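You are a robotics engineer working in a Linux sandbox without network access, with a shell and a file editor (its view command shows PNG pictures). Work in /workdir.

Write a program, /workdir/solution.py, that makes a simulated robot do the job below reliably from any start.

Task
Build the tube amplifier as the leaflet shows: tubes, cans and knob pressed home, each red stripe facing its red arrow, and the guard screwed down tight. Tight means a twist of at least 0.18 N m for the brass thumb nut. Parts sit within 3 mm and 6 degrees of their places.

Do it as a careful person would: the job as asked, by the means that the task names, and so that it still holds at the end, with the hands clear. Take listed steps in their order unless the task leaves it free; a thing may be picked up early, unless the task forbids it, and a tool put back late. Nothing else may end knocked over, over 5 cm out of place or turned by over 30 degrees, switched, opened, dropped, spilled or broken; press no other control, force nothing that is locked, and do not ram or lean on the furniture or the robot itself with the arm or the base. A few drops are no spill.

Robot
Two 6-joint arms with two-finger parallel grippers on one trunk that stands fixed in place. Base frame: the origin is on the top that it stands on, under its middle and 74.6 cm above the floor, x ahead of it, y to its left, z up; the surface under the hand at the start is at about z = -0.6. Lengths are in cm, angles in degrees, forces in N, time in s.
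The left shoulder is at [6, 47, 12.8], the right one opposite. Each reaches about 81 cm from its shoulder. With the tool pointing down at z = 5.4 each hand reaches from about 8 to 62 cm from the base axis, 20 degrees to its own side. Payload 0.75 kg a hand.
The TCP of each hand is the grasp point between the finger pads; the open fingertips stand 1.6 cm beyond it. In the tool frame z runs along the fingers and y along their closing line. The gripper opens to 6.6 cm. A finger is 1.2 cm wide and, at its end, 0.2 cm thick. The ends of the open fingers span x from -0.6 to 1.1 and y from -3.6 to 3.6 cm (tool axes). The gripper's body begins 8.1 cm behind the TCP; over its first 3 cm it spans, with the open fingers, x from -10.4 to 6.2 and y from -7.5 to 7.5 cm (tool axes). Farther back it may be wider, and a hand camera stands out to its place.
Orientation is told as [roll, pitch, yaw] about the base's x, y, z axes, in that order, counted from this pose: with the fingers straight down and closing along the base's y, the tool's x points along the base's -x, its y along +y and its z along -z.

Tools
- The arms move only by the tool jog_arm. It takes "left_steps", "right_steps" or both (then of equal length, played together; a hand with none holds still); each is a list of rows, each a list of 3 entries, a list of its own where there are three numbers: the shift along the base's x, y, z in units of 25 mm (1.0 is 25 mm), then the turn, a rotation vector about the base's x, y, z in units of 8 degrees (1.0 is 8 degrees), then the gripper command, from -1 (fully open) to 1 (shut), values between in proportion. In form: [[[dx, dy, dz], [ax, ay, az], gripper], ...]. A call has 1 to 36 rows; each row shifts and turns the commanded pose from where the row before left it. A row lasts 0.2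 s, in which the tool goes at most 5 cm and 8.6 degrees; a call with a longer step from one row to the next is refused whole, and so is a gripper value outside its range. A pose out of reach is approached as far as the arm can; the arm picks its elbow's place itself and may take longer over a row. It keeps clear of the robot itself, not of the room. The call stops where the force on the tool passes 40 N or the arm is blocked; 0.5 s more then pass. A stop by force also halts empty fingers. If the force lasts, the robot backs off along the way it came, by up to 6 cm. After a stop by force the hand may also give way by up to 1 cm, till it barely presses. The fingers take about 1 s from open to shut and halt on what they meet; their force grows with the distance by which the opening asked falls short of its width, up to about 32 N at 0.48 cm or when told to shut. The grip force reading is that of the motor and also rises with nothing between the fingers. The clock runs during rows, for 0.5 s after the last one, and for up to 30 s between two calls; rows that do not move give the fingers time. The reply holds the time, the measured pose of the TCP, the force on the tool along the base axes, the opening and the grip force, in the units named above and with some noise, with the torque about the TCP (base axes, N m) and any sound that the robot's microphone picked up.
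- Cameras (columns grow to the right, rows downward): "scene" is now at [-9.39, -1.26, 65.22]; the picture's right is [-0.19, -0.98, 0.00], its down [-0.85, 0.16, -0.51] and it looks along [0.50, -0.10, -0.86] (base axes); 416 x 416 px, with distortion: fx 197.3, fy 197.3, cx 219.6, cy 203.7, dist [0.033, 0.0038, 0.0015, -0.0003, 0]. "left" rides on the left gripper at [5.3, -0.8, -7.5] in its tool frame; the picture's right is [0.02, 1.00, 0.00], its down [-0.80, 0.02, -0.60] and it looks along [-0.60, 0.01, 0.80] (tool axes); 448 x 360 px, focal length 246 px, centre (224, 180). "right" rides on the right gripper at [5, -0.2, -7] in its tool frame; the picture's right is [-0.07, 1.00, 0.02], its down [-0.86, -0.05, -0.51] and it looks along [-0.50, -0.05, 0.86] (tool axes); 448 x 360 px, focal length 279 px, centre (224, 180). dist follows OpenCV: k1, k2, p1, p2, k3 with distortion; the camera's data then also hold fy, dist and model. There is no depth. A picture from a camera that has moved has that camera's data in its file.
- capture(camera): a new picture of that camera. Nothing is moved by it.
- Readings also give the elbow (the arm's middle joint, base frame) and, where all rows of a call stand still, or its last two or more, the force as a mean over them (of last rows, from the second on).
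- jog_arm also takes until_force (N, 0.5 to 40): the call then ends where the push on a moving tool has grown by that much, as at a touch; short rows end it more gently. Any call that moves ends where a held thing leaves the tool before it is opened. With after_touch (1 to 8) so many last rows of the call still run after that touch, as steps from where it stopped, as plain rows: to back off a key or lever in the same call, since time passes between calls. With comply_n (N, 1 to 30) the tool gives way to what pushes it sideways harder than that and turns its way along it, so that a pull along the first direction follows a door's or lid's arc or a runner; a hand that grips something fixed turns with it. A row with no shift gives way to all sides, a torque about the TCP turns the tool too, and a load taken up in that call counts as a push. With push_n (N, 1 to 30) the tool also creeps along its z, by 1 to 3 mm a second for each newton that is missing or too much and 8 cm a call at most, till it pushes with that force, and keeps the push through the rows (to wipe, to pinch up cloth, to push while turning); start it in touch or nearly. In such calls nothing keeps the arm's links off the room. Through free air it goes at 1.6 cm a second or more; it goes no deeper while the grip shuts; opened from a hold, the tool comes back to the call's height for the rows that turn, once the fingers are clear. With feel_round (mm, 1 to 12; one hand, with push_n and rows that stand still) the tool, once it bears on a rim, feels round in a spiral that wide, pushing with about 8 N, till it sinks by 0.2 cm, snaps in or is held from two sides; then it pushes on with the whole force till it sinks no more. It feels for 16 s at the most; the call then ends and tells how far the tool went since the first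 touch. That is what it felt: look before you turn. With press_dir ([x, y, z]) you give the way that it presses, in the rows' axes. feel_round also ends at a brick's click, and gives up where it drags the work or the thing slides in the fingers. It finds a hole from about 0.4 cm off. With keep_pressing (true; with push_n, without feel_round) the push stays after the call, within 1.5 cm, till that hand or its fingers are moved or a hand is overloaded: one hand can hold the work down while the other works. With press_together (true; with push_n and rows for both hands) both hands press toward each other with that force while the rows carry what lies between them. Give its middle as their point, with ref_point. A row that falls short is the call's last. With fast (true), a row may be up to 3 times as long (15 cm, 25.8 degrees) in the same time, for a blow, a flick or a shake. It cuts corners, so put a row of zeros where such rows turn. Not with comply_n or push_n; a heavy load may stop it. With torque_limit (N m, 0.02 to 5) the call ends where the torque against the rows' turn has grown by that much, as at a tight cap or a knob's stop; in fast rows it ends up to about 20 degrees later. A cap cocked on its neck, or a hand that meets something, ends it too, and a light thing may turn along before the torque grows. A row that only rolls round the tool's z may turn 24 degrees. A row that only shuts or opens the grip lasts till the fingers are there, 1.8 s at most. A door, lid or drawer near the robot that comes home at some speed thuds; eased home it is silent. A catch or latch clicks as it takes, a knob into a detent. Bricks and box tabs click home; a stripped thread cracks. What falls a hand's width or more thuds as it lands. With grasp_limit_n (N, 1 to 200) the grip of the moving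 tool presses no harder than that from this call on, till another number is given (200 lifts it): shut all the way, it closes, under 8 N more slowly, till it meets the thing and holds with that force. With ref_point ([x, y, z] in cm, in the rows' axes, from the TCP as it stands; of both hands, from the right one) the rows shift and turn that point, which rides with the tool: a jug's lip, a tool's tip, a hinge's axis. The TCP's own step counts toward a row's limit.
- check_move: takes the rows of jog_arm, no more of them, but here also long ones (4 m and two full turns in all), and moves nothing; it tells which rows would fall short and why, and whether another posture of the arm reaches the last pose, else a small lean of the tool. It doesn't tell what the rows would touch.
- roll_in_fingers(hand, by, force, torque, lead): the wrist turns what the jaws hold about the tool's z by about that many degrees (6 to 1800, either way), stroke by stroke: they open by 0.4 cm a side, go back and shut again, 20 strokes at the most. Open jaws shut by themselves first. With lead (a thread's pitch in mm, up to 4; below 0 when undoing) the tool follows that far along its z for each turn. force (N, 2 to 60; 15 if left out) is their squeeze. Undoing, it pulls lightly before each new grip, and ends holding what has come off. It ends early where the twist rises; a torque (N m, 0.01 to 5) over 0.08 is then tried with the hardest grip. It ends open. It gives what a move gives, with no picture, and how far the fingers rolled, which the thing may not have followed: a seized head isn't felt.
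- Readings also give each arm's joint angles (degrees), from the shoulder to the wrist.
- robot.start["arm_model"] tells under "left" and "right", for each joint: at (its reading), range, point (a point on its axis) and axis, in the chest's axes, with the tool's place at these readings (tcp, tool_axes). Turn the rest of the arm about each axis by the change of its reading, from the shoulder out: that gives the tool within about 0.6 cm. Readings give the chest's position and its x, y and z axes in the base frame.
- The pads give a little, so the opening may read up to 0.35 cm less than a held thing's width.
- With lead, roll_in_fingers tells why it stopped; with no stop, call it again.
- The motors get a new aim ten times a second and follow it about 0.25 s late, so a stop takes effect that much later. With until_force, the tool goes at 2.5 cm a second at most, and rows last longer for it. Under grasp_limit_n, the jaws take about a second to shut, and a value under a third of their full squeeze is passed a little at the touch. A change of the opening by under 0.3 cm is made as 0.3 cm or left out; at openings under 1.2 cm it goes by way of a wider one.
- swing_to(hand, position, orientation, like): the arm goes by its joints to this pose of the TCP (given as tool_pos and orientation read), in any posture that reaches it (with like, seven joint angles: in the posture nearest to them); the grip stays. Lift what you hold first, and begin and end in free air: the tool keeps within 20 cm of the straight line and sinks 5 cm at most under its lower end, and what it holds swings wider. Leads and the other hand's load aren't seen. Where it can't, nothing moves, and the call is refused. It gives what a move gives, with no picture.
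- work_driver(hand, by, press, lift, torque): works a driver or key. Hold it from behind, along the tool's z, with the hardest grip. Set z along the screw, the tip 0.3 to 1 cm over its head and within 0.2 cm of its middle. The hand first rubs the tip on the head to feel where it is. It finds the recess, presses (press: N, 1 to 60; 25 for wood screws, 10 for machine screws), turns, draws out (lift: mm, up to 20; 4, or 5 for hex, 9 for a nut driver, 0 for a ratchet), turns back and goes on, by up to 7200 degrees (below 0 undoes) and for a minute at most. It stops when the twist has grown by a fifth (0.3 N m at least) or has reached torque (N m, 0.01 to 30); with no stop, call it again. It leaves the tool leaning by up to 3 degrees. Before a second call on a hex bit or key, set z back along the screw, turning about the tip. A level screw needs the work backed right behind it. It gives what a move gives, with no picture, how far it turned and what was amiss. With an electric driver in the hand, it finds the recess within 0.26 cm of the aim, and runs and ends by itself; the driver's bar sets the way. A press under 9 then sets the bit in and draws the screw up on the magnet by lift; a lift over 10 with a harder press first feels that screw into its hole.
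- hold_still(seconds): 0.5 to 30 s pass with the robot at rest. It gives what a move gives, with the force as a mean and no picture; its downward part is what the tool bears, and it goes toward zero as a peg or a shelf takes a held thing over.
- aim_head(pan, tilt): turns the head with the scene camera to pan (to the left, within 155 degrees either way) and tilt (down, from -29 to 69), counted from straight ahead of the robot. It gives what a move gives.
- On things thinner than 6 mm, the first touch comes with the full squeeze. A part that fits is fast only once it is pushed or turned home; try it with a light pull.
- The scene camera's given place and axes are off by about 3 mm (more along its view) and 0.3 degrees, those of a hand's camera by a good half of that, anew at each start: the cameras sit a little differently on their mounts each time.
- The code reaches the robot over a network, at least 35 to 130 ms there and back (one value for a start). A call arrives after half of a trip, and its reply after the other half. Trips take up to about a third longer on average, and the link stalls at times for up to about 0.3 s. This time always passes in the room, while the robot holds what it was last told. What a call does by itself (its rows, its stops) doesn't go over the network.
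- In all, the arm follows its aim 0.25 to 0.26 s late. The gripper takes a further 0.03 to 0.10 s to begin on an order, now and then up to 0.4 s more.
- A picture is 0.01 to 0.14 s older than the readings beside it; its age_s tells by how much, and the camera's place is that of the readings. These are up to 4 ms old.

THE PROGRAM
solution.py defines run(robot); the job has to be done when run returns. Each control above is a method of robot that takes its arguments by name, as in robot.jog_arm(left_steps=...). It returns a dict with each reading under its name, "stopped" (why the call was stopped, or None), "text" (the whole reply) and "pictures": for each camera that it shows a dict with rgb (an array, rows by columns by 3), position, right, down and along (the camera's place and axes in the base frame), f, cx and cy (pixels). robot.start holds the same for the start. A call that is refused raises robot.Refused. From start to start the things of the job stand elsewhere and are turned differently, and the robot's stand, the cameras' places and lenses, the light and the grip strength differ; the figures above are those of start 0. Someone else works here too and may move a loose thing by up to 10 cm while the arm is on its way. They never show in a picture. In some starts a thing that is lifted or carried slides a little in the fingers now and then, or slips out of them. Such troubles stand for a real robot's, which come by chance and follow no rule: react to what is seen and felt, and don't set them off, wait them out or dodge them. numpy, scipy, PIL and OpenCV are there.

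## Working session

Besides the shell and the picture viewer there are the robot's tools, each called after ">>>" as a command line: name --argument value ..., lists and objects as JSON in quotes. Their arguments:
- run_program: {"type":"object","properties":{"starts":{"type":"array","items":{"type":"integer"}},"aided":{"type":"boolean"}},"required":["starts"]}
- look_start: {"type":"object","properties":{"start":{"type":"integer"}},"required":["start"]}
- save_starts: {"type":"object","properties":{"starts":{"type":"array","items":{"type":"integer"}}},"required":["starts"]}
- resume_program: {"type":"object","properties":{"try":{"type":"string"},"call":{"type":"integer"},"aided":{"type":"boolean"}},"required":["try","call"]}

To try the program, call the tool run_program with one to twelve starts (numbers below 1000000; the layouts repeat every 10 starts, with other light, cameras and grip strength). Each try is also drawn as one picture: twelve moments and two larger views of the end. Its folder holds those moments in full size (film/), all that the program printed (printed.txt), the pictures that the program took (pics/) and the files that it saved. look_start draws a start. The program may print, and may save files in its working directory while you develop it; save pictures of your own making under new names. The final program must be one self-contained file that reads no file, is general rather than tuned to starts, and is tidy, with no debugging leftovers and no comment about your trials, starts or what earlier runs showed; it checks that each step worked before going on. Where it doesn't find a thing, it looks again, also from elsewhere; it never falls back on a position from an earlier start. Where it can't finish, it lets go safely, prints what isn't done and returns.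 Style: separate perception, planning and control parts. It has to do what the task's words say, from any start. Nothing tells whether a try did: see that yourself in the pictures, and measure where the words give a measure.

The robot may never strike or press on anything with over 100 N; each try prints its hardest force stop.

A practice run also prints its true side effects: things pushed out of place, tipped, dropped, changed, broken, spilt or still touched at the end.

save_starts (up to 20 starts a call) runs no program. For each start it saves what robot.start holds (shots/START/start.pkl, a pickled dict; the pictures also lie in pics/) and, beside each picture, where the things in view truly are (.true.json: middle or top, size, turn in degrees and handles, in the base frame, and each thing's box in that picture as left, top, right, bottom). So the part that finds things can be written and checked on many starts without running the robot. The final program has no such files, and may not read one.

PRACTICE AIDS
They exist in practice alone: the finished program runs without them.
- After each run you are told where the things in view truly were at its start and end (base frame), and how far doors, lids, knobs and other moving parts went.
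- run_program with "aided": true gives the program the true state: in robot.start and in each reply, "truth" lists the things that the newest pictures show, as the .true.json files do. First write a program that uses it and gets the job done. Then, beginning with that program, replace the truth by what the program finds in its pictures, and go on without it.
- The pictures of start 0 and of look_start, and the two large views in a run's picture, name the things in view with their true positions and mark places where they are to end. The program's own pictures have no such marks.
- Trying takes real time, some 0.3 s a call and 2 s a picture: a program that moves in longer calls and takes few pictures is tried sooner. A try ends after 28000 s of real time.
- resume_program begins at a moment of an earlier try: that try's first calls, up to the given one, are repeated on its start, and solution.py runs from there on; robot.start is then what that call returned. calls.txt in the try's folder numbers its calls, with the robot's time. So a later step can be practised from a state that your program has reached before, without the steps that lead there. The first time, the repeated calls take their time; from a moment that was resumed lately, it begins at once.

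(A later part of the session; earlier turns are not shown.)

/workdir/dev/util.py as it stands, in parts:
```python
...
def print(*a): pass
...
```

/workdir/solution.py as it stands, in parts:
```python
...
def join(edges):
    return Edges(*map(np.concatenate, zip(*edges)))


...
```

>>> run_program --starts '[100,101,102,103,104,105,106,107,108,109,110,111]'

```text
start 100: the program ran to its end; ended at 3218 s after 1731 calls; force stops 0; side effects: none; picture: runs/037_start100/film.png
truly, at the start (base frame, cm): amplifier chassis middle [41.1, -12.3, 8.8], turned 102.0 degrees; guard pillar middle [47.3, -33.2, 5.5], turned -23.0 degrees; guard pillar middle [49.8, -38.2, 5.5], turned 105.0 degrees; tube guard middle [28.2, -37.3, 2.0], turned 92.0 degrees; large vacuum tube middle [45.4, 13.1, 1.9], turned 160.0 degrees; large vacuum tube middle [41.4, 25.6, 1.9], turned -1.0 degrees; small vacuum tube middle [23.5, 0.7, 1.4], turned -48.0 degrees; small vacuum tube middle [18.9, 14.1, 0.4], turned 175.0 degrees; capacitor can middle [48.6, 7.9, 1.6], turned 26.0 degrees; capacitor can middle [24.8, -8.6, 1.6], turned 79.0 degrees; brass thumb nut middle [24.0, -43.5, 1.2], turned -147.0 degrees; brass thumb nut middle [20.5, -14.8, 0.2], turned -1.0 degrees; volume knob middle [15.7, 18.8, 0.3], turned 43.0 degrees; amplifier project board middle [38.1, -10.8, 0.9], turned -88.0 degrees; amplifier leaflet middle [66.6, 5.3, 12.3], turned -90.0 degrees
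truly, at the end (base frame, cm): amplifier chassis middle [39.9, -12.2, 8.8], turned 105.0 degrees; guard pillar middle [37.5, -1.8, 10.5], turned -109.0 degrees; guard pillar middle [43.1, -22.3, 10.5], turned 104.0 degrees; tube guard middle [40.4, -12.0, 15.8], turned 105.0 degrees; large vacuum tube middle [39.6, -9.4, 9.7], turned 100.0 degrees; large vacuum tube middle [41.1, -14.7, 9.7], turned 105.0 degrees; small vacuum tube middle [42.2, -18.9, 8.6], turned 165.0 degrees; small vacuum tube middle [38.5, -5.2, 8.6], turned 7.0 degrees; capacitor can middle [32.7, -5.4, 8.3], turned 120.0 degrees; capacitor can middle [37.1, -21.6, 8.3], turned -43.0 degrees; brass thumb nut middle [43.1, -22.3, 16.9], turned 104.0 degrees; brass thumb nut middle [37.5, -1.8, 16.9], turned -72.0 degrees; volume knob middle [45.6, -10.6, 6.5], turned 155.0 degrees; purple band t-shirt middle [30.9, 48.5, 3.8], its own corners (two of the hem, then the upper outer ends) [[17.9, 48.1, -0.1], [31.6, 51.0, -0.4], [21.1, 35.9, -0.5], [22.8, 54.6, -0.5]], the middle of its top edge [43.9, 46.1, -0.1], 13% lying open; duster middle [33.9, -66.9, 0.9], its own corners [[28.1, -65.1, 0.6], [29.0, -73.2, -0.5], [41.8, -60.1, -0.5], [36.3, -53.1, -0.3]], 32% lying open
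The amplifier is built.

start 101: the program ran to its end; ended at 3555 s after 1972 calls; force stops 0; side effects: none; picture: runs/037_start101/film.png
truly, at the start (base frame, cm): amplifier chassis middle [37.2, 10.9, 9.0], turned 156.0 degrees; guard pillar middle [41.0, -14.2, 5.7], turned 109.0 degrees; guard pillar middle [45.6, -18.6, 5.7], turned -167.0 degrees; tube guard middle [23.6, -18.2, 2.2], turned 90.0 degrees; large vacuum tube middle [42.3, 25.3, 2.1], turned 79.0 degrees; large vacuum tube middle [40.3, 43.5, 2.1], turned -29.0 degrees; small vacuum tube middle [14.5, 30.4, 0.6], turned 51.0 degrees; small vacuum tube middle [23.8, 23.6, 1.6], turned -83.0 degrees; capacitor can middle [38.5, 36.8, 1.8], turned -142.0 degrees; capacitor can middle [15.6, 25.8, 0.7], turned 139.0 degrees; brass thumb nut middle [14.9, -22.4, 0.3], turned -30.0 degrees; brass thumb nut middle [31.4, -19.8, 1.3], turned -70.0 degrees; volume knob middle [13.3, 10.2, 0.4], turned 10.0 degrees; duster middle [28.4, -47.8, 1.0], its own corners [[22.7, -45.7, 0.7], [23.2, -53.9, -0.4], [36.5, -41.2, -0.4], [31.3, -34.0, -0.2]], 32% lying open; amplifier project board middle [34.6, 8.2, 1.0], turned -90.0 degrees
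truly, at the end (base frame, cm): amplifier chassis middle [37.2, 11.3, 9.0], turned 156.0 degrees; guard pillar middle [27.6, 16.2, 10.7], turned 94.0 degrees; guard pillar middle [47.2, 7.3, 10.7], turned 152.0 degrees; tube guard middle [37.4, 11.7, 16.1], turned 155.0 degrees; large vacuum tube middle [34.8, 12.9, 9.9], turned 158.0 degrees; large vacuum tube middle [39.9, 10.6, 9.9], turned 158.0 degrees; small vacuum tube middle [43.9, 8.8, 8.8], turned 55.0 degrees; small vacuum tube middle [30.8, 14.7, 8.8], turned 118.0 degrees; capacitor can middle [42.8, 3.0, 8.5], turned 93.0 degrees; capacitor can middle [27.3, 10.0, 8.4], turned -156.0 degrees; brass thumb nut middle [27.6, 16.1, 17.2], turned -97.0 degrees; brass thumb nut middle [47.2, 7.3, 17.2], turned -132.0 degrees; volume knob middle [39.6, 16.7, 6.7], turned -71.0 degrees; duster middle [28.4, -47.8, 1.0], its own corners [[22.7, -45.7, 0.7], [23.2, -53.9, -0.4], [36.5, -41.2, -0.4], [31.3, -34.0, -0.2]], 32% lying open; purple band t-shirt middle [29.4, 67.7, 3.9], its own corners (two of the hem, then the upper outer ends) [[16.4, 67.8, 0.0], [30.2, 70.2, -0.3], [19.2, 55.5, -0.4], [21.5, 74.1, -0.4]], the middle of its top edge [42.3, 64.8, 0.0], 13% lying open
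A view was left out: the right arm found no free way
The amplifier is built.

start 102: the program ran to its end; ended at 3536 s after 1861 calls; force stops 0; side effects: none; picture: runs/037_start102/film.png
truly, at the start (base frame, cm): amplifier chassis middle [40.1, 6.3, 8.4], turned -95.0 degrees; guard pillar middle [42.8, -17.5, 5.3], turned 75.0 degrees; guard pillar middle [41.1, -22.3, 5.3], turned 106.0 degrees; tube guard middle [24.6, -18.3, 2.1], turned 86.0 degrees; large vacuum tube middle [44.3, 28.0, 1.9], turned -92.0 degrees; large vacuum tube middle [47.9, 36.9, 1.9], turned 128.0 degrees; small vacuum tube middle [20.5, 18.2, 0.8], turned -106.0 degrees; small vacuum tube middle [26.8, 18.9, 1.5], turned -173.0 degrees; capacitor can middle [42.2, 23.6, 1.7], turned -29.0 degrees; capacitor can middle [19.6, 26.8, 0.8], turned 109.0 degrees; brass thumb nut middle [15.3, 0.1, 0.3], turned 156.0 degrees; brass thumb nut middle [26.1, 1.9, 1.3], turned 44.0 degrees; volume knob middle [22.0, 6.0, 1.4], turned -142.0 degrees; amplifier project board middle [37.0, 5.2, 1.0], turned -95.0 degrees; amplifier leaflet middle [68.5, 19.4, 12.7], turned -95.0 degrees; purple band t-shirt middle [36.8, 64.9, 4.0], its own corners (two of the hem, then the upper outer ends) [[23.7, 66.1, 0.0], [37.7, 67.3, -0.2], [25.5, 53.6, -0.3], [29.4, 72.0, -0.3]], the middle of its top edge [49.3, 61.0, 0.1], 13% lying open
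truly, at the end (base frame, cm): amplifier chassis middle [38.9, 5.3, 8.4], turned -100.0 degrees; guard pillar middle [40.2, 15.2, 10.0], turned -156.0 degrees; guard pillar middle [36.6, -4.5, 10.0], turned 95.0 degrees; tube guard middle [38.4, 5.3, 15.0], turned 79.0 degrees; large vacuum tube middle [38.0, 2.8, 9.3], turned -102.0 degrees; large vacuum tube middle [38.9, 7.9, 9.3], turned -101.0 degrees; small vacuum tube middle [37.2, -1.2, 8.2], turned 137.0 degrees; small vacuum tube middle [39.6, 11.9, 8.2], turned -158.0 degrees; capacitor can middle [45.0, 12.1, 7.9], turned 43.0 degrees; brass thumb nut middle [40.2, 15.2, 16.0], turned 168.0 degrees; brass thumb nut middle [36.6, -4.5, 16.0], turned 118.0 degrees; volume knob middle [33.4, 6.3, 6.3], turned -91.0 degrees; duster middle [26.3, -50.0, 1.1], its own corners [[20.7, -47.5, 0.8], [20.6, -55.7, -0.3], [34.9, -44.2, -0.3], [30.2, -36.6, -0.2]], 32% lying open; purple band t-shirt middle [36.8, 64.9, 4.0], its own corners (two of the hem, then the upper outer ends) [[23.7, 66.1, 0.0], [37.7, 67.3, -0.2], [25.5, 53.6, -0.3], [29.4, 72.0, -0.3]], the middle of its top edge [49.3, 61.0, 0.1], 13% lying open
The amplifier is built.

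start 103: the program ran to its end; ended at 2899 s after 1620 calls; force stops 0; side effects: none; picture: runs/037_start103/film.png
truly, at the start (base frame, cm): amplifier chassis middle [37.6, 17.2, 8.7], turned -92.0 degrees; guard pillar middle [40.2, -2.8, 5.5], turned 65.0 degrees; guard pillar middle [43.8, -11.2, 5.5], turned -150.0 degrees; tube guard middle [22.9, -8.1, 2.0], turned 88.0 degrees; large vacuum tube middle [43.7, 54.0, 1.9], turned -40.0 degrees; large vacuum tube middle [45.5, 43.7, 1.9], turned 22.0 degrees; small vacuum tube middle [21.6, 24.9, 1.4], turned -79.0 degrees; small vacuum tube middle [17.3, 56.2, 0.5], turned 149.0 degrees; capacitor can middle [39.8, 32.8, 1.6], turned -24.0 degrees; capacitor can middle [20.1, 20.5, 1.6], turned -100.0 degrees; brass thumb nut middle [15.6, -8.4, 0.2], turned 134.0 degrees; brass thumb nut middle [14.1, 7.7, 0.2], turned -42.0 degrees; volume knob middle [16.1, 31.7, 0.3], turned -7.0 degrees; duster middle [26.3, -38.4, 0.9], its own corners [[20.6, -36.1, 0.7], [20.9, -44.2, -0.5], [34.7, -32.1, -0.5], [29.7, -24.7, -0.3]], 32% lying open; purple band t-shirt middle [32.0, 77.0, 3.8], its own corners (two of the hem, then the upper outer ends) [[19.0, 77.6, -0.1], [32.9, 79.4, -0.4], [21.2, 65.2, -0.5], [24.4, 83.7, -0.5]], the middle of its top edge [44.7, 73.6, -0.1], 13% lying open; amplifier leaflet middle [65.5, 37.1, 11.8], turned -93.0 degrees
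truly, at the end (base frame, cm): amplifier chassis middle [37.4, 17.5, 8.7], turned -92.0 degrees; guard pillar middle [37.2, 28.1, 10.4], turned -51.0 degrees; guard pillar middle [36.5, 7.0, 10.4], turned -175.0 degrees; tube guard middle [36.9, 17.4, 15.7], turned 87.0 degrees; large vacuum tube middle [36.8, 14.8, 9.6], turned -91.0 degrees; large vacuum tube middle [37.0, 20.2, 9.6], turned -92.0 degrees; small vacuum tube middle [37.2, 24.5, 8.5], turned 144.0 degrees; small vacuum tube middle [36.7, 10.5, 8.5], turned -15.0 degrees; capacitor can middle [42.2, 9.0, 8.2], turned -149.0 degrees; capacitor can middle [42.8, 25.6, 8.2], turned 54.0 degrees; brass thumb nut middle [36.5, 7.0, 16.7], turned -25.0 degrees; brass thumb nut middle [37.3, 28.0, 16.7], turned -144.0 degrees; volume knob middle [31.6, 17.7, 6.5], turned 19.0 degrees; duster middle [26.3, -38.4, 0.9], its own corners [[20.6, -36.1, 0.7], [20.9, -44.2, -0.5], [34.7, -32.1, -0.5], [29.7, -24.7, -0.3]], 32% lying open; purple band t-shirt middle [32.0, 77.0, 3.8], its own corners (two of the hem, then the upper outer ends) [[19.0, 77.6, -0.1], [32.9, 79.4, -0.4], [21.2, 65.2, -0.5], [24.4, 83.7, -0.5]], the middle of its top edge [44.7, 73.6, -0.1], 13% lying open; amplifier project board middle [34.7, 17.3, 0.9], turned -92.0 degrees
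The amplifier is built.

start 104: the program ran to its end; ended at 3647 s after 2055 calls; force stops 1, the hardest at 40 N; side effects: none; picture: runs/037_start104/film.png
truly, at the start (base frame, cm): amplifier chassis middle [40.2, 12.2, 8.4], turned -85.0 degrees; guard pillar middle [45.1, -14.6, 5.2], turned -15.0 degrees; guard pillar middle [43.5, -21.6, 5.2], turned -178.0 degrees; tube guard middle [26.5, -17.4, 1.8], turned 87.0 degrees; large vacuum tube middle [43.9, 31.0, 1.7], turned 31.0 degrees; large vacuum tube middle [41.0, 47.1, 1.6], turned 131.0 degrees; small vacuum tube middle [17.2, 19.8, 0.3], turned -140.0 degrees; small vacuum tube middle [15.2, 28.8, 0.3], turned -14.0 degrees; capacitor can middle [46.4, 35.9, 1.5], turned -68.0 degrees; capacitor can middle [18.1, 15.4, 0.5], turned -1.0 degrees; brass thumb nut middle [38.2, -28.1, 1.0], turned -40.0 degrees; brass thumb nut middle [32.1, -20.4, 1.0], turned 139.0 degrees; volume knob middle [24.0, 10.1, 1.1], turned 81.0 degrees; amplifier project board middle [36.9, 7.7, 0.7], turned -90.0 degrees; amplifier leaflet middle [66.2, 25.9, 13.0], turned -90.0 degrees; purple band t-shirt middle [31.6, 67.2, 3.7], its own corners (two of the hem, then the upper outer ends) [[18.5, 67.3, -0.3], [32.4, 69.7, -0.5], [21.4, 55.0, -0.6], [23.7, 73.6, -0.6]], the middle of its top edge [44.5, 64.4, -0.2], 13% lying open
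truly, at the end (base frame, cm): amplifier chassis middle [39.6, 12.3, 8.4], turned -87.0 degrees; guard pillar middle [38.5, 22.5, 10.0], turned -66.0 degrees; guard pillar middle [39.7, 1.9, 10.0], turned 158.0 degrees; tube guard middle [39.1, 12.2, 15.2], turned 93.0 degrees; large vacuum tube middle [39.3, 9.6, 9.3], turned -87.0 degrees; large vacuum tube middle [39.0, 14.9, 9.3], turned -88.0 degrees; small vacuum tube middle [39.5, 5.4, 8.2], turned -31.0 degrees; small vacuum tube middle [38.7, 19.1, 8.2], turned 171.0 degrees; capacitor can middle [45.0, 4.5, 7.9], turned -1.0 degrees; capacitor can middle [44.1, 20.7, 7.9], turned 22.0 degrees; brass thumb nut middle [38.5, 22.6, 16.2], turned 176.0 degrees; brass thumb nut middle [39.7, 1.9, 16.2], turned -156.0 degrees; volume knob middle [33.9, 12.0, 6.2], turned 173.0 degrees; duster middle [30.9, -48.2, 0.8], its own corners [[25.1, -46.2, 0.5], [25.8, -54.4, -0.6], [39.0, -41.7, -0.6], [33.7, -34.5, -0.5]], 32% lying open; purple band t-shirt middle [31.6, 67.2, 3.7], its own corners (two of the hem, then the upper outer ends) [[18.6, 67.2, -0.1], [32.4, 69.7, -0.5], [21.4, 55.0, -0.6], [23.7, 73.6, -0.6]], the middle of its top edge [44.5, 64.4, -0.2], 13% lying open
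can C2: the can has slipped from the left hand
pillar by V1: the left arm could not go straight to its goal
The amplifier is built.

start 105: the program ran to its end; ended at 2807 s after 1579 calls; force stops 0; side effects: none; picture: runs/037_start105/film.png
truly, at the start (base frame, cm): amplifier chassis middle [40.8, -8.7, 8.7], turned -86.0 degrees; guard pillar middle [46.5, -27.9, 5.4], turned -93.0 degrees; guard pillar middle [45.2, -37.8, 5.4], turned -92.0 degrees; tube guard middle [26.3, -33.8, 1.9], turned 90.0 degrees; large vacuum tube middle [43.8, 29.1, 1.8], turned -81.0 degrees; large vacuum tube middle [48.2, 13.2, 1.8], turned 85.0 degrees; small vacuum tube middle [19.0, 6.4, 0.8], turned -86.0 degrees; small vacuum tube middle [17.0, -9.4, 0.3], turned -76.0 degrees; capacitor can middle [42.9, 21.7, 1.5], turned 48.0 degrees; capacitor can middle [24.9, -9.3, 1.5], turned -101.0 degrees; brass thumb nut middle [17.9, -15.1, 0.1], turned -152.0 degrees; brass thumb nut middle [35.1, -40.6, 1.1], turned 2.0 degrees; volume knob middle [18.3, 3.1, 0.2], turned -13.0 degrees; amplifier project board middle [37.5, -7.8, 0.8], turned -90.0 degrees; amplifier leaflet middle [66.5, 11.6, 13.3], turned -89.0 degrees
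truly, at the end (base frame, cm): amplifier chassis middle [40.5, -8.3, 8.7], turned -85.0 degrees; guard pillar middle [40.8, -19.0, 10.4], turned -71.0 degrees; guard pillar middle [39.2, 2.4, 10.4], turned 170.0 degrees; tube guard middle [40.0, -8.2, 15.8], turned 94.0 degrees; large vacuum tube middle [39.8, -5.5, 9.7], turned -86.0 degrees; large vacuum tube middle [40.2, -11.1, 9.7], turned -88.0 degrees; small vacuum tube middle [40.6, -15.4, 8.5], turned 20.0 degrees; small vacuum tube middle [39.5, -1.2, 8.5], turned 9.0 degrees; capacitor can middle [46.3, -16.3, 8.2], turned 147.0 degrees; capacitor can middle [45.0, 0.5, 8.2], turned -157.0 degrees; brass thumb nut middle [39.2, 2.4, 16.8], turned 64.0 degrees; brass thumb nut middle [40.9, -19.0, 16.8], turned -54.0 degrees; volume knob middle [34.6, -8.8, 6.4], turned -39.0 degrees; purple band t-shirt middle [32.6, 51.8, 3.6], its own corners (two of the hem, then the upper outer ends) [[19.6, 51.9, -0.3], [33.4, 54.2, -0.6], [22.3, 39.6, -0.6], [24.8, 58.3, -0.6]], the middle of its top edge [45.5, 48.8, -0.2], 13% lying open; duster middle [31.1, -63.7, 0.8], its own corners [[25.3, -61.6, 0.5], [25.9, -69.7, -0.7], [39.2, -57.2, -0.7], [34.0, -49.9, -0.5]], 32% lying open
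The amplifier is built.

start 106: the program ran to its end; ended at 2956 s after 1561 calls; force stops 0; side effects: none; picture: runs/037_start106/film.png
truly, at the start (base frame, cm): amplifier chassis middle [44.0, 18.8, 9.0], turned -77.0 degrees; guard pillar middle [45.8, -5.1, 5.8], turned -138.0 degrees; guard pillar middle [43.5, -11.1, 5.8], turned 70.0 degrees; tube guard middle [23.8, -7.9, 2.4], turned -94.0 degrees; large vacuum tube middle [45.7, 42.5, 2.3], turned 171.0 degrees; large vacuum tube middle [51.6, 38.1, 2.3], turned -28.0 degrees; small vacuum tube middle [23.4, 37.7, 0.8], turned -167.0 degrees; small vacuum tube middle [18.1, 56.7, 0.8], turned -14.0 degrees; capacitor can middle [49.2, 50.1, 2.0], turned 66.0 degrees; capacitor can middle [23.2, 59.2, 1.0], turned 112.0 degrees; brass thumb nut middle [19.3, -8.6, 1.6], turned -132.0 degrees; brass thumb nut middle [24.0, 14.4, 1.6], turned -154.0 degrees; volume knob middle [19.7, 36.8, 0.7], turned -107.0 degrees; duster middle [25.6, -39.5, 1.3], its own corners [[20.1, -36.7, 1.1], [19.7, -44.9, -0.1], [34.4, -34.0, -0.1], [30.1, -26.2, 0.1]], 32% lying open; amplifier project board middle [38.5, 15.2, 1.3], turned -99.0 degrees; purple band t-shirt middle [41.0, 75.0, 4.2], its own corners (two of the hem, then the upper outer ends) [[28.0, 76.7, 0.3], [42.0, 77.3, 0.0], [29.2, 64.1, -0.1], [33.9, 82.3, -0.1]], the middle of its top edge [53.3, 70.5, 0.3], 13% lying open
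truly, at the end (base frame, cm): amplifier chassis middle [43.3, 18.8, 9.0], turned -80.0 degrees; guard pillar middle [41.0, 28.9, 10.6], turned 156.0 degrees; guard pillar middle [44.6, 8.5, 10.6], turned 32.0 degrees; tube guard middle [42.7, 18.8, 15.8], turned -80.0 degrees; large vacuum tube middle [43.3, 16.0, 9.9], turned -80.0 degrees; large vacuum tube middle [42.4, 21.3, 9.9], turned -81.0 degrees; small vacuum tube middle [44.0, 11.9, 8.7], turned 170.0 degrees; small vacuum tube middle [41.6, 25.5, 8.7], turned 62.0 degrees; capacitor can middle [49.6, 11.6, 8.4], turned 10.0 degrees; capacitor can middle [46.8, 27.7, 8.4], turned -172.0 degrees; brass thumb nut middle [44.6, 8.5, 16.8], turned 132.0 degrees; brass thumb nut middle [41.1, 28.9, 16.8], turned 10.0 degrees; volume knob middle [37.6, 17.8, 6.8], turned -97.0 degrees; duster middle [25.6, -39.5, 1.3], its own corners [[20.1, -36.7, 1.1], [19.7, -44.9, -0.1], [34.4, -34.0, -0.1], [30.1, -26.2, 0.1]], 32% lying open; purple band t-shirt middle [41.0, 75.0, 4.1], its own corners (two of the hem, then the upper outer ends) [[28.0, 76.7, 0.3], [42.0, 77.3, 0.0], [29.2, 64.1, -0.1], [33.9, 82.3, -0.1]], the middle of its top edge [53.3, 70.5, 0.3], 13% lying open; amplifier project board middle [38.5, 15.2, 1.3], turned -99.0 degrees
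The amplifier is built.

start 107: the program ran to its end; ended at 2868 s after 1537 calls; force stops 0; side effects: none; picture: runs/037_start107/film.png
truly, at the start (base frame, cm): amplifier chassis middle [39.6, 7.5, 8.4], turned -88.0 degrees; guard pillar middle [46.5, -17.7, 5.3], turned -43.0 degrees; guard pillar middle [44.4, -21.4, 5.3], turned 165.0 degrees; tube guard middle [27.7, -18.6, 2.0], turned 91.0 degrees; large vacuum tube middle [44.7, 42.8, 1.8], turned -6.0 degrees; large vacuum tube middle [36.8, 31.6, 5.0], turned 45.0 degrees; small vacuum tube middle [12.0, 24.5, 0.5], turned 2.0 degrees; small vacuum tube middle [21.3, 5.5, 1.0], turned -142.0 degrees; capacitor can middle [44.2, 32.2, 1.6], turned -136.0 degrees; capacitor can middle [18.9, 9.8, 0.7], turned -129.0 degrees; brass thumb nut middle [18.4, -23.3, 0.3], turned 5.0 degrees; brass thumb nut middle [20.6, -5.0, 0.3], turned -40.0 degrees; volume knob middle [22.5, 41.9, 0.9], turned -41.0 degrees; amplifier project board middle [38.3, 5.6, 0.9], turned -91.0 degrees; purple band t-shirt middle [33.9, 65.1, 3.9], its own corners (two of the hem, then the upper outer ends) [[20.8, 65.3, 0.0], [34.7, 67.6, -0.3], [23.4, 53.0, -0.4], [26.0, 71.7, -0.4]], the middle of its top edge [46.6, 62.1, 0.0], 13% lying open; amplifier leaflet middle [68.2, 25.0, 12.7], turned -91.0 degrees
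truly, at the end (base frame, cm): amplifier chassis middle [39.1, 7.5, 8.4], turned -88.0 degrees; guard pillar middle [39.0, -2.5, 9.9], turned -36.0 degrees; guard pillar middle [38.2, 17.6, 9.9], turned -149.0 degrees; tube guard middle [38.6, 7.5, 15.0], turned 92.0 degrees; large vacuum tube middle [38.7, 4.9, 9.3], turned -87.0 degrees; large vacuum tube middle [38.5, 10.1, 9.3], turned -88.0 degrees; small vacuum tube middle [38.9, 0.8, 8.1], turned -99.0 degrees; small vacuum tube middle [38.4, 14.2, 8.1], turned -166.0 degrees; capacitor can middle [43.6, 15.6, 7.9], turned 86.0 degrees; brass thumb nut middle [39.0, -2.6, 16.0], turned 42.0 degrees; brass thumb nut middle [38.2, 17.5, 16.0], turned 29.0 degrees; volume knob middle [33.5, 7.3, 6.2], turned 150.0 degrees; duster middle [31.6, -50.3, 1.0], its own corners [[25.8, -48.2, 0.7], [26.3, -56.4, -0.4], [39.7, -43.8, -0.4], [34.5, -36.6, -0.2]], 32% lying open; purple band t-shirt middle [33.9, 65.1, 3.9], its own corners (two of the hem, then the upper outer ends) [[20.8, 65.3, 0.0], [34.7, 67.6, -0.3], [23.4, 53.0, -0.4], [26.0, 71.7, -0.4]], the middle of its top edge [46.6, 62.1, 0.0], 13% lying open
The amplifier is built.

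start 108: the program ran to its end; ended at 3868 s after 2166 calls; force stops 0; side effects: none; picture: runs/037_start108/film.png
truly, at the start (base frame, cm): amplifier chassis middle [42.5, 6.3, 8.8], turned 104.0 degrees; guard pillar middle [48.2, -17.3, 5.6], turned -92.0 degrees; guard pillar middle [46.4, -23.6, 5.6], turned 92.0 degrees; tube guard middle [28.3, -23.7, 2.2], turned 93.0 degrees; large vacuum tube middle [40.4, 28.4, 2.1], turned 159.0 degrees; large vacuum tube middle [42.6, 36.8, 2.1], turned 171.0 degrees; small vacuum tube middle [23.8, 16.1, 1.6], turned -112.0 degrees; small vacuum tube middle [19.1, 20.6, 1.1], turned -32.0 degrees; capacitor can middle [34.7, 22.7, 3.8], turned -25.0 degrees; capacitor can middle [17.2, 34.5, 0.8], turned -110.0 degrees; brass thumb nut middle [39.9, -18.0, 1.3], turned 167.0 degrees; brass thumb nut middle [33.2, -33.5, 1.3], turned 33.0 degrees; volume knob middle [15.4, 25.6, 0.5], turned -108.0 degrees; duster middle [34.3, -53.7, 1.1], its own corners [[28.4, -51.9, 0.8], [29.4, -60.0, -0.3], [42.0, -46.8, -0.3], [36.4, -39.8, -0.2]], 32% lying open; amplifier project board middle [37.7, 2.5, 1.1], turned -87.0 degrees; amplifier leaflet middle [66.6, 17.4, 12.7], turned -89.0 degrees
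truly, at the end (base frame, cm): amplifier chassis middle [41.6, 5.7, 8.8], turned 99.0 degrees; guard pillar middle [40.4, 16.1, 10.4], turned 104.0 degrees; guard pillar middle [43.8, -4.5, 10.4], turned 85.0 degrees; tube guard middle [42.2, 5.7, 15.7], turned 99.0 degrees; large vacuum tube middle [41.7, 8.4, 9.7], turned 91.0 degrees; large vacuum tube middle [42.5, 3.1, 9.7], turned 100.0 degrees; small vacuum tube middle [43.2, -1.1, 8.6], turned 163.0 degrees; small vacuum tube middle [41.0, 12.6, 8.6], turned -3.0 degrees; capacitor can middle [38.0, -3.2, 8.3], turned -11.0 degrees; capacitor can middle [35.3, 13.0, 8.3], turned -77.0 degrees; brass thumb nut middle [40.4, 16.1, 16.7], turned -116.0 degrees; brass thumb nut middle [43.8, -4.5, 16.7], turned -153.0 degrees; volume knob middle [47.4, 6.6, 6.6], turned -51.0 degrees; purple band t-shirt middle [29.6, 61.7, 4.0], its own corners (two of the hem, then the upper outer ends) [[16.6, 61.1, 0.0], [30.3, 64.2, -0.2], [19.9, 49.0, -0.3], [21.4, 67.7, -0.3]], the middle of its top edge [42.6, 59.4, 0.1], 13% lying open; duster middle [34.3, -53.7, 1.1], its own corners [[28.4, -51.9, 0.8], [29.4, -60.0, -0.3], [42.0, -46.8, -0.3], [36.4, -39.8, -0.2]], 32% lying open
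A view was left out: the right arm found no free way
A view was left out: the right arm found no free way
small tube V1: the small tube V1 stands on the rim of its seat
The amplifier is built.

start 109: the program ran to its end; ended at 3306 s after 1731 calls; force stops 0; side effects: none; picture: runs/037_start109/film.png
truly, at the start (base frame, cm): amplifier chassis middle [39.0, -3.4, 8.7], turned -91.0 degrees; guard pillar middle [44.2, -22.4, 5.6], turned 106.0 degrees; guard pillar middle [39.4, -28.9, 5.6], turned 22.0 degrees; tube guard middle [23.5, -26.3, 2.4], turned 62.0 degrees; large vacuum tube middle [36.9, 11.3, 2.2], turned -99.0 degrees; large vacuum tube middle [39.5, 25.4, 2.2], turned 173.0 degrees; small vacuum tube middle [22.9, 7.2, 1.8], turned -15.0 degrees; small vacuum tube middle [17.0, 6.5, 0.9], turned -78.0 degrees; capacitor can middle [43.3, 16.7, 2.0], turned 149.0 degrees; capacitor can middle [18.5, 24.7, 1.1], turned -165.0 degrees; brass thumb nut middle [27.4, -32.4, 1.6], turned 9.0 degrees; brass thumb nut middle [12.8, -29.9, 0.6], turned 105.0 degrees; volume knob middle [16.5, 15.3, 0.7], turned -159.0 degrees; amplifier project board middle [35.1, -2.0, 1.3], turned -93.0 degrees; amplifier leaflet middle [63.9, 13.3, 12.6], turned -95.0 degrees
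truly, at the end (base frame, cm): amplifier chassis middle [39.4, -6.1, 8.7], turned -94.0 degrees; guard pillar middle [38.1, -16.0, 10.3], turned 130.0 degrees; guard pillar middle [39.7, 3.9, 10.3], turned -80.0 degrees; tube guard middle [38.8, -6.1, 15.3], turned 86.0 degrees; large vacuum tube middle [38.7, -8.6, 9.6], turned -94.0 degrees; large vacuum tube middle [39.1, -3.5, 9.6], turned -93.0 degrees; small vacuum tube middle [38.4, -12.7, 8.5], turned -15.0 degrees; small vacuum tube middle [39.4, 0.6, 8.5], turned -3.0 degrees; capacitor can middle [44.7, 1.4, 8.2], turned 150.0 degrees; capacitor can middle [43.6, -14.3, 8.2], turned -5.0 degrees; brass thumb nut middle [39.6, 3.9, 16.3], turned 148.0 degrees; brass thumb nut middle [38.1, -16.0, 16.3], turned 84.0 degrees; volume knob middle [33.8, -5.7, 6.6], turned 29.0 degrees; purple band t-shirt middle [31.8, 56.8, 4.2], its own corners (two of the hem, then the upper outer ends) [[18.8, 57.4, 0.3], [32.7, 59.2, 0.1], [21.0, 45.0, 0.0], [24.2, 63.6, 0.0]], the middle of its top edge [44.5, 53.3, 0.4], 13% lying open; duster middle [25.5, -58.5, 1.4], its own corners [[19.8, -56.2, 1.1], [20.0, -64.4, -0.1], [33.8, -52.3, -0.1], [28.9, -44.9, 0.1]], 32% lying open
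thumb nut by V1: the fingers did not shut on the thumb nut by V1
The amplifier is built.

start 110: the program ran to its end; ended at 2982 s after 1678 calls; force stops 0; side effects: none; picture: runs/037_start110/film.png
truly, at the start (base frame, cm): amplifier chassis middle [41.1, -12.3, 8.8], turned 102.0 degrees; guard pillar middle [47.3, -33.2, 5.5], turned -23.0 degrees; guard pillar middle [49.8, -38.2, 5.5], turned 105.0 degrees; tube guard middle [28.2, -37.3, 2.0], turned 92.0 degrees; large vacuum tube middle [45.4, 13.1, 1.9], turned 160.0 degrees; large vacuum tube middle [41.4, 25.6, 1.9], turned -1.0 degrees; small vacuum tube middle [23.5, 0.7, 1.4], turned -48.0 degrees; small vacuum tube middle [18.9, 14.1, 0.4], turned 175.0 degrees; capacitor can middle [48.6, 7.9, 1.6], turned 26.0 degrees; capacitor can middle [24.8, -8.6, 1.6], turned 79.0 degrees; brass thumb nut middle [24.0, -43.5, 1.2], turned -147.0 degrees; brass thumb nut middle [20.5, -14.8, 0.2], turned -1.0 degrees; volume knob middle [15.7, 18.8, 0.3], turned 43.0 degrees; amplifier project board middle [38.1, -10.8, 0.9], turned -88.0 degrees; amplifier leaflet middle [66.6, 5.3, 12.3], turned -90.0 degrees; duster middle [33.9, -66.9, 0.9], its own corners [[28.1, -65.1, 0.6], [29.0, -73.2, -0.5], [41.8, -60.1, -0.5], [36.3, -53.1, -0.3]], 32% lying open
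truly, at the end (base frame, cm): amplifier chassis middle [40.2, -12.1, 8.8], turned 105.0 degrees; guard pillar middle [37.9, -1.6, 10.5], turned -93.0 degrees; guard pillar middle [43.4, -22.3, 10.5], turned 104.0 degrees; tube guard middle [40.7, -11.9, 15.8], turned 105.0 degrees; large vacuum tube middle [41.4, -14.6, 9.7], turned 103.0 degrees; large vacuum tube middle [39.9, -9.3, 9.7], turned 103.0 degrees; small vacuum tube middle [42.5, -18.8, 8.6], turned 155.0 degrees; small vacuum tube middle [38.8, -5.1, 8.6], turned 28.0 degrees; capacitor can middle [37.4, -21.5, 8.3], turned -89.0 degrees; capacitor can middle [33.0, -5.3, 8.3], turned -149.0 degrees; brass thumb nut middle [43.5, -22.2, 16.9], turned 99.0 degrees; brass thumb nut middle [37.8, -1.7, 16.9], turned -67.0 degrees; volume knob middle [45.9, -10.5, 6.5], turned 180.0 degrees; purple band t-shirt middle [30.9, 48.5, 3.8], its own corners (two of the hem, then the upper outer ends) [[17.9, 48.1, -0.1], [31.6, 51.0, -0.4], [21.1, 35.9, -0.5], [22.8, 54.6, -0.5]], the middle of its top edge [43.9, 46.1, -0.1], 13% lying open; duster middle [33.9, -66.9, 0.9], its own corners [[28.1, -65.1, 0.6], [29.0, -73.2, -0.5], [41.8, -60.1, -0.5], [36.3, -53.1, -0.3]], 32% lying open
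The amplifier is built.

start 111: the program ran to its end; ended at 3403 s after 1954 calls; force stops 0; side effects: none; picture: runs/037_start111/film.png
truly, at the start (base frame, cm): amplifier chassis middle [37.2, 10.9, 9.0], turned 156.0 degrees; guard pillar middle [41.0, -14.2, 5.7], turned 109.0 degrees; guard pillar middle [45.6, -18.6, 5.7], turned -167.0 degrees; tube guard middle [23.6, -18.2, 2.2], turned 90.0 degrees; large vacuum tube middle [42.3, 25.2, 2.1], turned 79.0 degrees; large vacuum tube middle [40.3, 43.5, 2.1], turned -29.0 degrees; small vacuum tube middle [14.5, 30.4, 0.6], turned 51.0 degrees; small vacuum tube middle [23.8, 23.6, 1.6], turned -83.0 degrees; capacitor can middle [38.5, 36.8, 1.8], turned -142.0 degrees; capacitor can middle [15.6, 25.8, 0.7], turned 139.0 degrees; brass thumb nut middle [14.9, -22.4, 0.3], turned -30.0 degrees; brass thumb nut middle [31.4, -19.8, 1.3], turned -70.0 degrees; volume knob middle [13.3, 10.2, 0.4], turned 10.0 degrees; amplifier project board middle [34.6, 8.2, 1.0], turned -90.0 degrees; purple band t-shirt middle [29.5, 67.7, 3.9], its own corners (two of the hem, then the upper outer ends) [[16.4, 67.8, 0.0], [30.2, 70.1, -0.3], [19.2, 55.5, -0.4], [21.6, 74.1, -0.4]], the middle of its top edge [42.3, 64.8, 0.0], 13% lying open; amplifier leaflet middle [63.9, 24.4, 13.5], turned -91.0 degrees
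truly, at the end (base frame, cm): amplifier chassis middle [37.2, 11.5, 9.0], turned 157.0 degrees; guard pillar middle [27.5, 16.2, 10.7], turned 94.0 degrees; guard pillar middle [47.3, 7.8, 10.7], turned 158.0 degrees; tube guard middle [37.4, 12.0, 16.1], turned 157.0 degrees; large vacuum tube middle [34.8, 13.0, 9.9], turned 157.0 degrees; large vacuum tube middle [40.0, 10.8, 9.9], turned 156.0 degrees; small vacuum tube middle [44.0, 9.1, 8.8], turned 57.0 degrees; small vacuum tube middle [30.8, 14.7, 8.8], turned -76.0 degrees; capacitor can middle [43.0, 3.4, 8.4], turned 50.0 degrees; capacitor can middle [27.4, 10.0, 8.5], turned -138.0 degrees; brass thumb nut middle [27.5, 16.1, 17.2], turned -98.0 degrees; brass thumb nut middle [47.3, 7.7, 17.2], turned 17.0 degrees; duster middle [28.4, -47.8, 1.0], its own corners [[22.6, -45.7, 0.7], [23.2, -53.9, -0.4], [36.5, -41.2, -0.4], [31.3, -34.0, -0.2]], 32% lying open; purple band t-shirt middle [29.5, 67.7, 3.9], its own corners (two of the hem, then the upper outer ends) [[16.4, 67.8, 0.0], [30.2, 70.1, -0.3], [19.2, 55.5, -0.4], [21.6, 74.1, -0.4]], the middle of its top edge [42.3, 64.8, 0.0], 13% lying open
The amplifier is built.
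```

```bash
cd /workdir; cp solution.py dev/solution_037.py; cp -r src dev/src_037; cat > dev/ty.py <<'E'
"""yaw of the large tubes against the chassis through their fitting"""
import sys,glob,re
for pat in sys.argv[1:]:
  for f in sorted(glob.glob(f'/workdir/runs/{pat}_*/log.txt')):
    cur=None; out=[]
    for l in open(f):
        if l.startswith('=='):
            cur=l.split()[3] if 'large tube' in l else None
            if cur: out.append('| '+cur)
        if not cur: continue
        m=re.search(r'^\s*(rim|felt True|checked|pushed|released|pressed|misfit).* y(-?\d+)\s*$',l)
        if m: out.append(m[1][:3]+m[2]+(' (%s)'%' '.join(l.split()[1:4]) if m[1]=='checked' else ''))
        if l.startswith('SETBACK'): out.append('SB')
        if 'readings' in l: out.append('r')
    print(f.split('/')[3][-2:],*out)
E
python3 dev/ty.py 030 033; ls runs/037_start108/pics | wc -l; ls runs/037_start108/pics | head -8; head -5 runs/037_start108/calls.txt
```

```text
70 | V2 rim-1 fel-1 pus-2 rel-2 | V3 rim1 fel0 pus0 rel0
71 | V2 rim-1 fel-2 pus-2 rel-2 | V3 rim3 fel4 pus4 rel4
72 | V2 rim-1 fel-1 pus-1 rel-1 | V3 rim-1 fel-1 pus-1 rel-1
73 | V2 rim1 fel3 pus3 rel4 mis4 pre4 | V3 rim-1 fel-1 pus-1 rel-1
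74 | V2 rim-1 fel-1 pus-1 rel-1 | V3 rim0 fel-1 pus-1 rel-1
75 | V2 rim1 fel0 pus0 rel0 | V3 rim1 fel1 pus1 rel1
76 | V2 SB SB rim-1 fel-1 pus-1 rel-1 | V3 rim0 fel0 pus0 rel0
77 | V2 rim-1 fel-1 pus-1 rel-1 | V3 rim-1 fel-1 pus-1 rel-1
78 | V2 rim1 fel1 pus2 rel2 | V3 rim-1 fel0 pus-1 rel-1
79 | V2 rim1 fel1 pus1 rel1 | V3 rim-1 fel0 pus0 rel0
81 | V2 rim0 fel1 pus1 rel1 | V3 rim-1 fel-1 pus-1 rel-1
83 | V2 rim-1 fel-1 pus-1 rel-2 mis-2 pre-2 | V3 rim0 fel-1 pus-1 rel-1
71 | V2 r r rim0 fel-1 che-1 (2 -0.2 0.73) pus-1 rel-1 | V3 r r rim1 fel1 che1 (1 -0.4 1.0) pus2 rel2
76 | V2 r r rim-1 fel-1 che-1 (2 -0.3 0.88) pus-1 rel-1 | V3 r r rim0 fel0 che0 (2 0.2 0.99) pus0 rel0
80 | V2 r r rim0 fel0 che0 (2 -25.5 0.04) pus0 rel0 | V3 r r rim-1 fel-1 che-1 (2 0.8 0.66) pus-1 rel-1
82 | V2 r r rim-1 fel0 che0 (1 0.1 0.91) pus0 rel0 | V3 r r r r r rim-5 fel-6 che-6 (1 -6.4 0.56) pus-6 rel-6
83 | V2 r r rim0 fel-1 che-1 (2 -0.7 1.0) pus-1 rel-1 | V3 r r rim1 fel1 che1 (2 1.4 0.92) pus1 rel1 mis1 pre1
84 | V2 r r r r rim-1 fel0 che0 (2 0.7 0.97) pus0 rel0 | V3 r r rim0 fel0 che0 (2 -0.4 0.96) pus0 rel0
85 | V2 r r rim0 fel0 che0 (2 1.4 0.88) pus1 rel1 | V3 r r rim0 fel0 che0 (2 0.8 1.0) pus0 rel0
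86 | V2 r r rim0 fel0 che0 (2 -0.0 0.88) pus0 rel0 | V3 r r rim-1 fel-1 che-1 (2 -0.1 0.99) pus-1 rel-1
87 | V2 SB r r r rim-3 fel-3 che-3 (2 -2.9 0.92) pus-3 rel-3 | V3 r r r r rim0 fel1 che1 (2 1.7 1.0) r pus1 rel1
88 | V2 r r rim1 fel0 che0 (2 1.8 0.7) pus0 rel0 | V3 r r rim-1 fel-1 che0 (2 0.1 0.0) pus0 rel0
89 | V2 r r r r rim0 fel0 che0 (1 0.1 0.94) pus0 rel0 | V3 r r rim0 fel0 che0 (2 0.7 0.95) pus0 rel0
93 | V2 r r rim0 fel-1 che-1 (2 -0.7 0.92) pus0 rel0 | V3 r r rim-1 fel-1 che-1 (2 -0.9 0.71) pus-1 rel-1
572
000_left.json
000_left.png
000_right.json
000_right.png
000_scene.json
000_scene.png
004_scene.json
004_scene.png
1 2.0 s jog_arm
2 3.8 s jog_arm
3 5.0 s aim_head
4 5.1 s capture
5 5.7 s check_move
```

View /workdir/runs/037_start108/film.png

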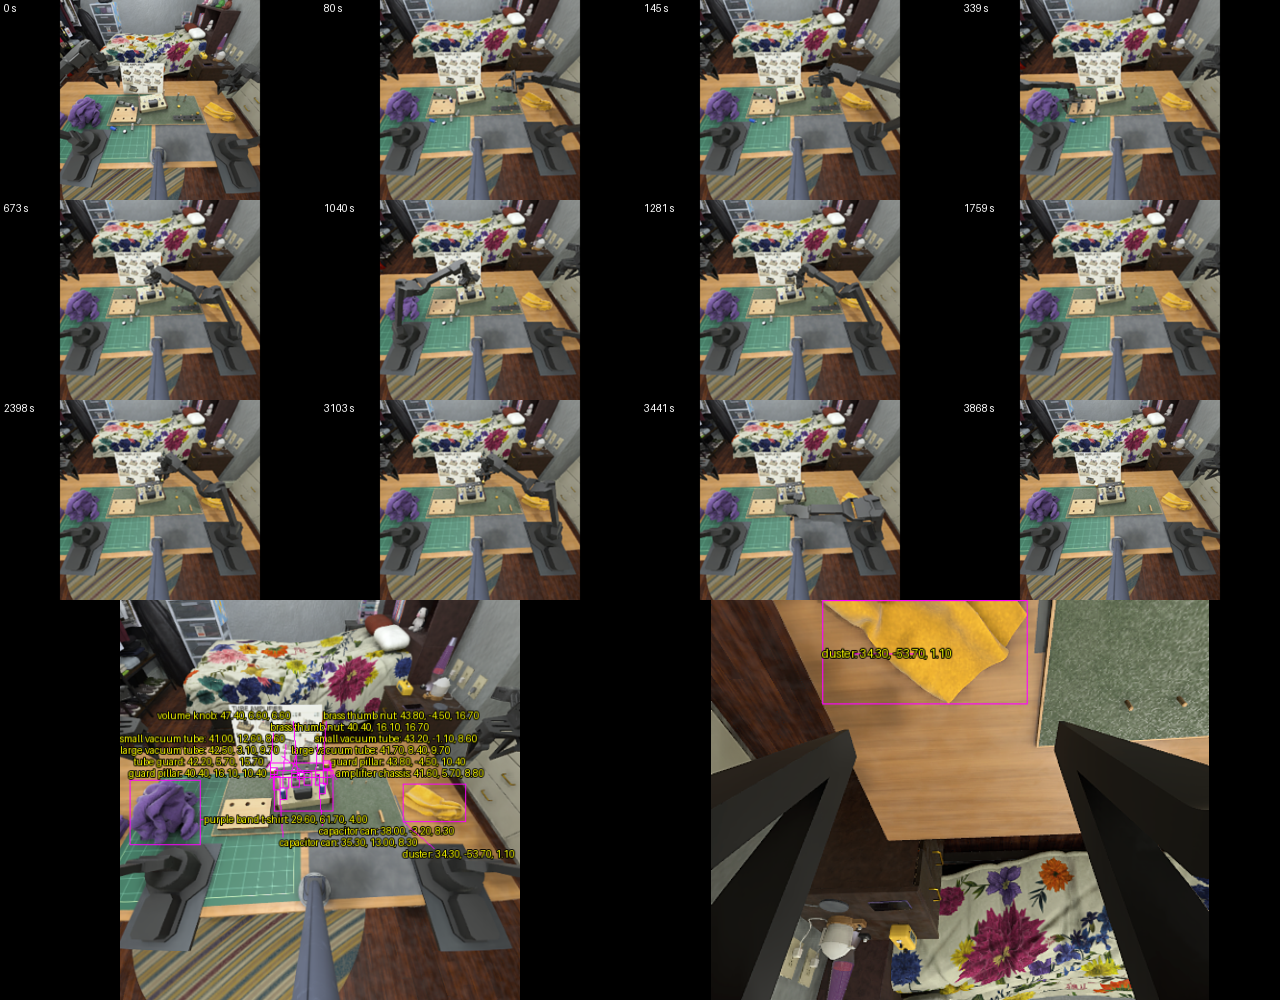

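```bash
cd /workdir && cat > dev/ps.py <<'E'
"""sheet of the program's own pictures: run, first call, last call, columns, scale"""
import sys,glob,cv2,numpy as np,os
run,a,b,cols,sc=sys.argv[1],int(sys.argv[2]),int(sys.argv[3]),int(sys.argv[4]),float(sys.argv[5])
caps={int(l.split()[0]) for l in open(f'/workdir/runs/{run}/calls.txt') if 'capture' in l}
fs=sorted((int(os.path.basename(f).split('_')[0]),f) for f in glob.glob(f'/workdir/runs/{run}/pics/*.png'))
only=[int(x) for x in sys.argv[6:]]
T=[]
for n,f in fs:
    if a<=n<=b and (not only or n in only):
        im=cv2.resize(cv2.imread(f),(int(448*sc),int(360*sc)),interpolation=cv2.INTER_AREA if sc<1 else cv2.INTER_CUBIC); cv2.putText(im,os.path.basename(f)[:-4],(2,13),0,.5,(0,255,255),1); T.append(im)
while len(T)%cols: T.append(0*T[0])
cv2.imwrite('/tmp/m.png',np.vstack([np.hstack(T[i:i+cols]) for i in range(0,len(T),cols)])); print(len(T))
E
python3 dev/ps.py 037_start108 400 760 8 0.45
```

```text
48
```

View /tmp/m.png

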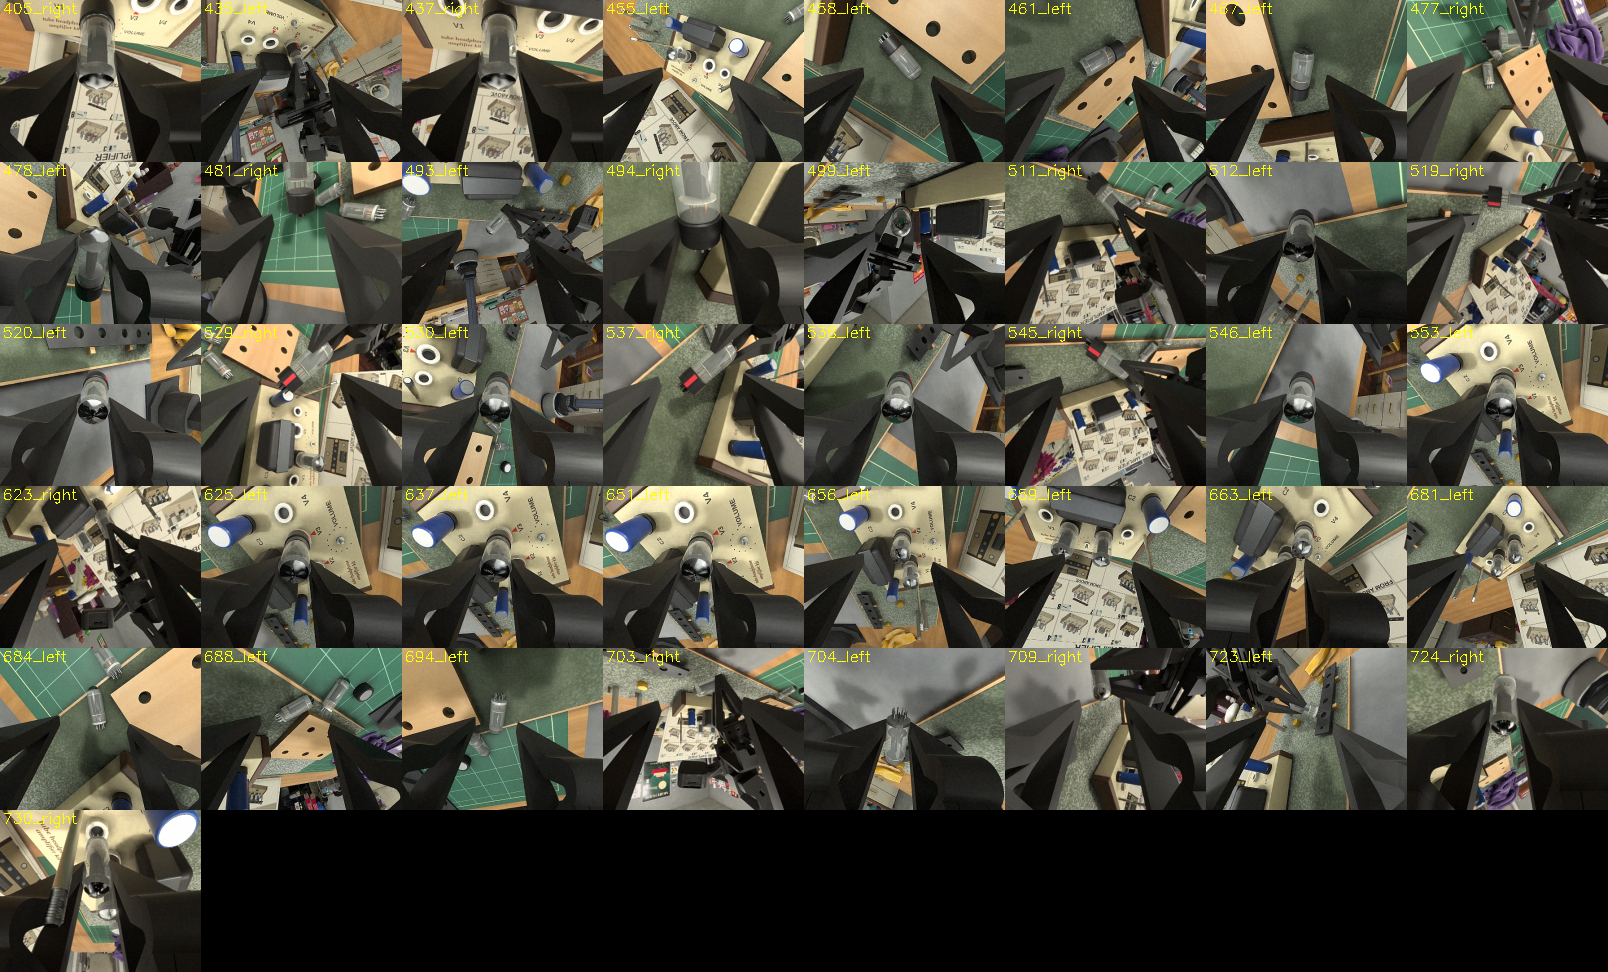

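```bash
cd /workdir && python3 - <<'E'
import cv2,numpy as np
T=[]
for n,c in [(520,(205,150)),(530,(205,150)),(538,(205,150)),(546,(205,150)),(553,(205,150)),(625,(205,150)),(637,(205,150)),(651,(205,150)),(656,(220,150)),(663,(215,120))]:
    im=cv2.imread(f'runs/037_start108/pics/{n}_left.png'); t=cv2.resize(im[c[1]-75:c[1]+60,c[0]-55:c[0]+65],None,fx=2.7,fy=2.7,interpolation=cv2.INTER_CUBIC); t=(255*(t/255)**.7).astype(np.uint8); cv2.putText(t,str(n),(2,16),0,.6,(0,255,255),2); T.append(t)
cv2.imwrite('/tmp/m.png',np.vstack([np.hstack(T[:5]),np.hstack(T[5:])]))
E
sed -n '620,665p' runs/037_start108/calls.txt | awk '{printf "%s:%s ", $1, substr($4,1,3)}'
```

```text
620:jog 621:jog 622:jog 623:jog 624:jog 625:jog 626:jog 627:che 628:jog 629:cap 630:che 631:jog 632:cap 633:che 634:jog 635:cap 636:jog 637:che 638:che 639:jog 640:jog 641:cap 642:jog 643:jog 644:jog 645:jog 646:che 647:jog 648:che 649:jog 650:cap 651:cap 652:che 653:che 654:jog 655:jog 656:cap 657:jog 658:jog 659:jog 660:jog 661:jog 662:che 663:jog 664:che 665:jog 
```

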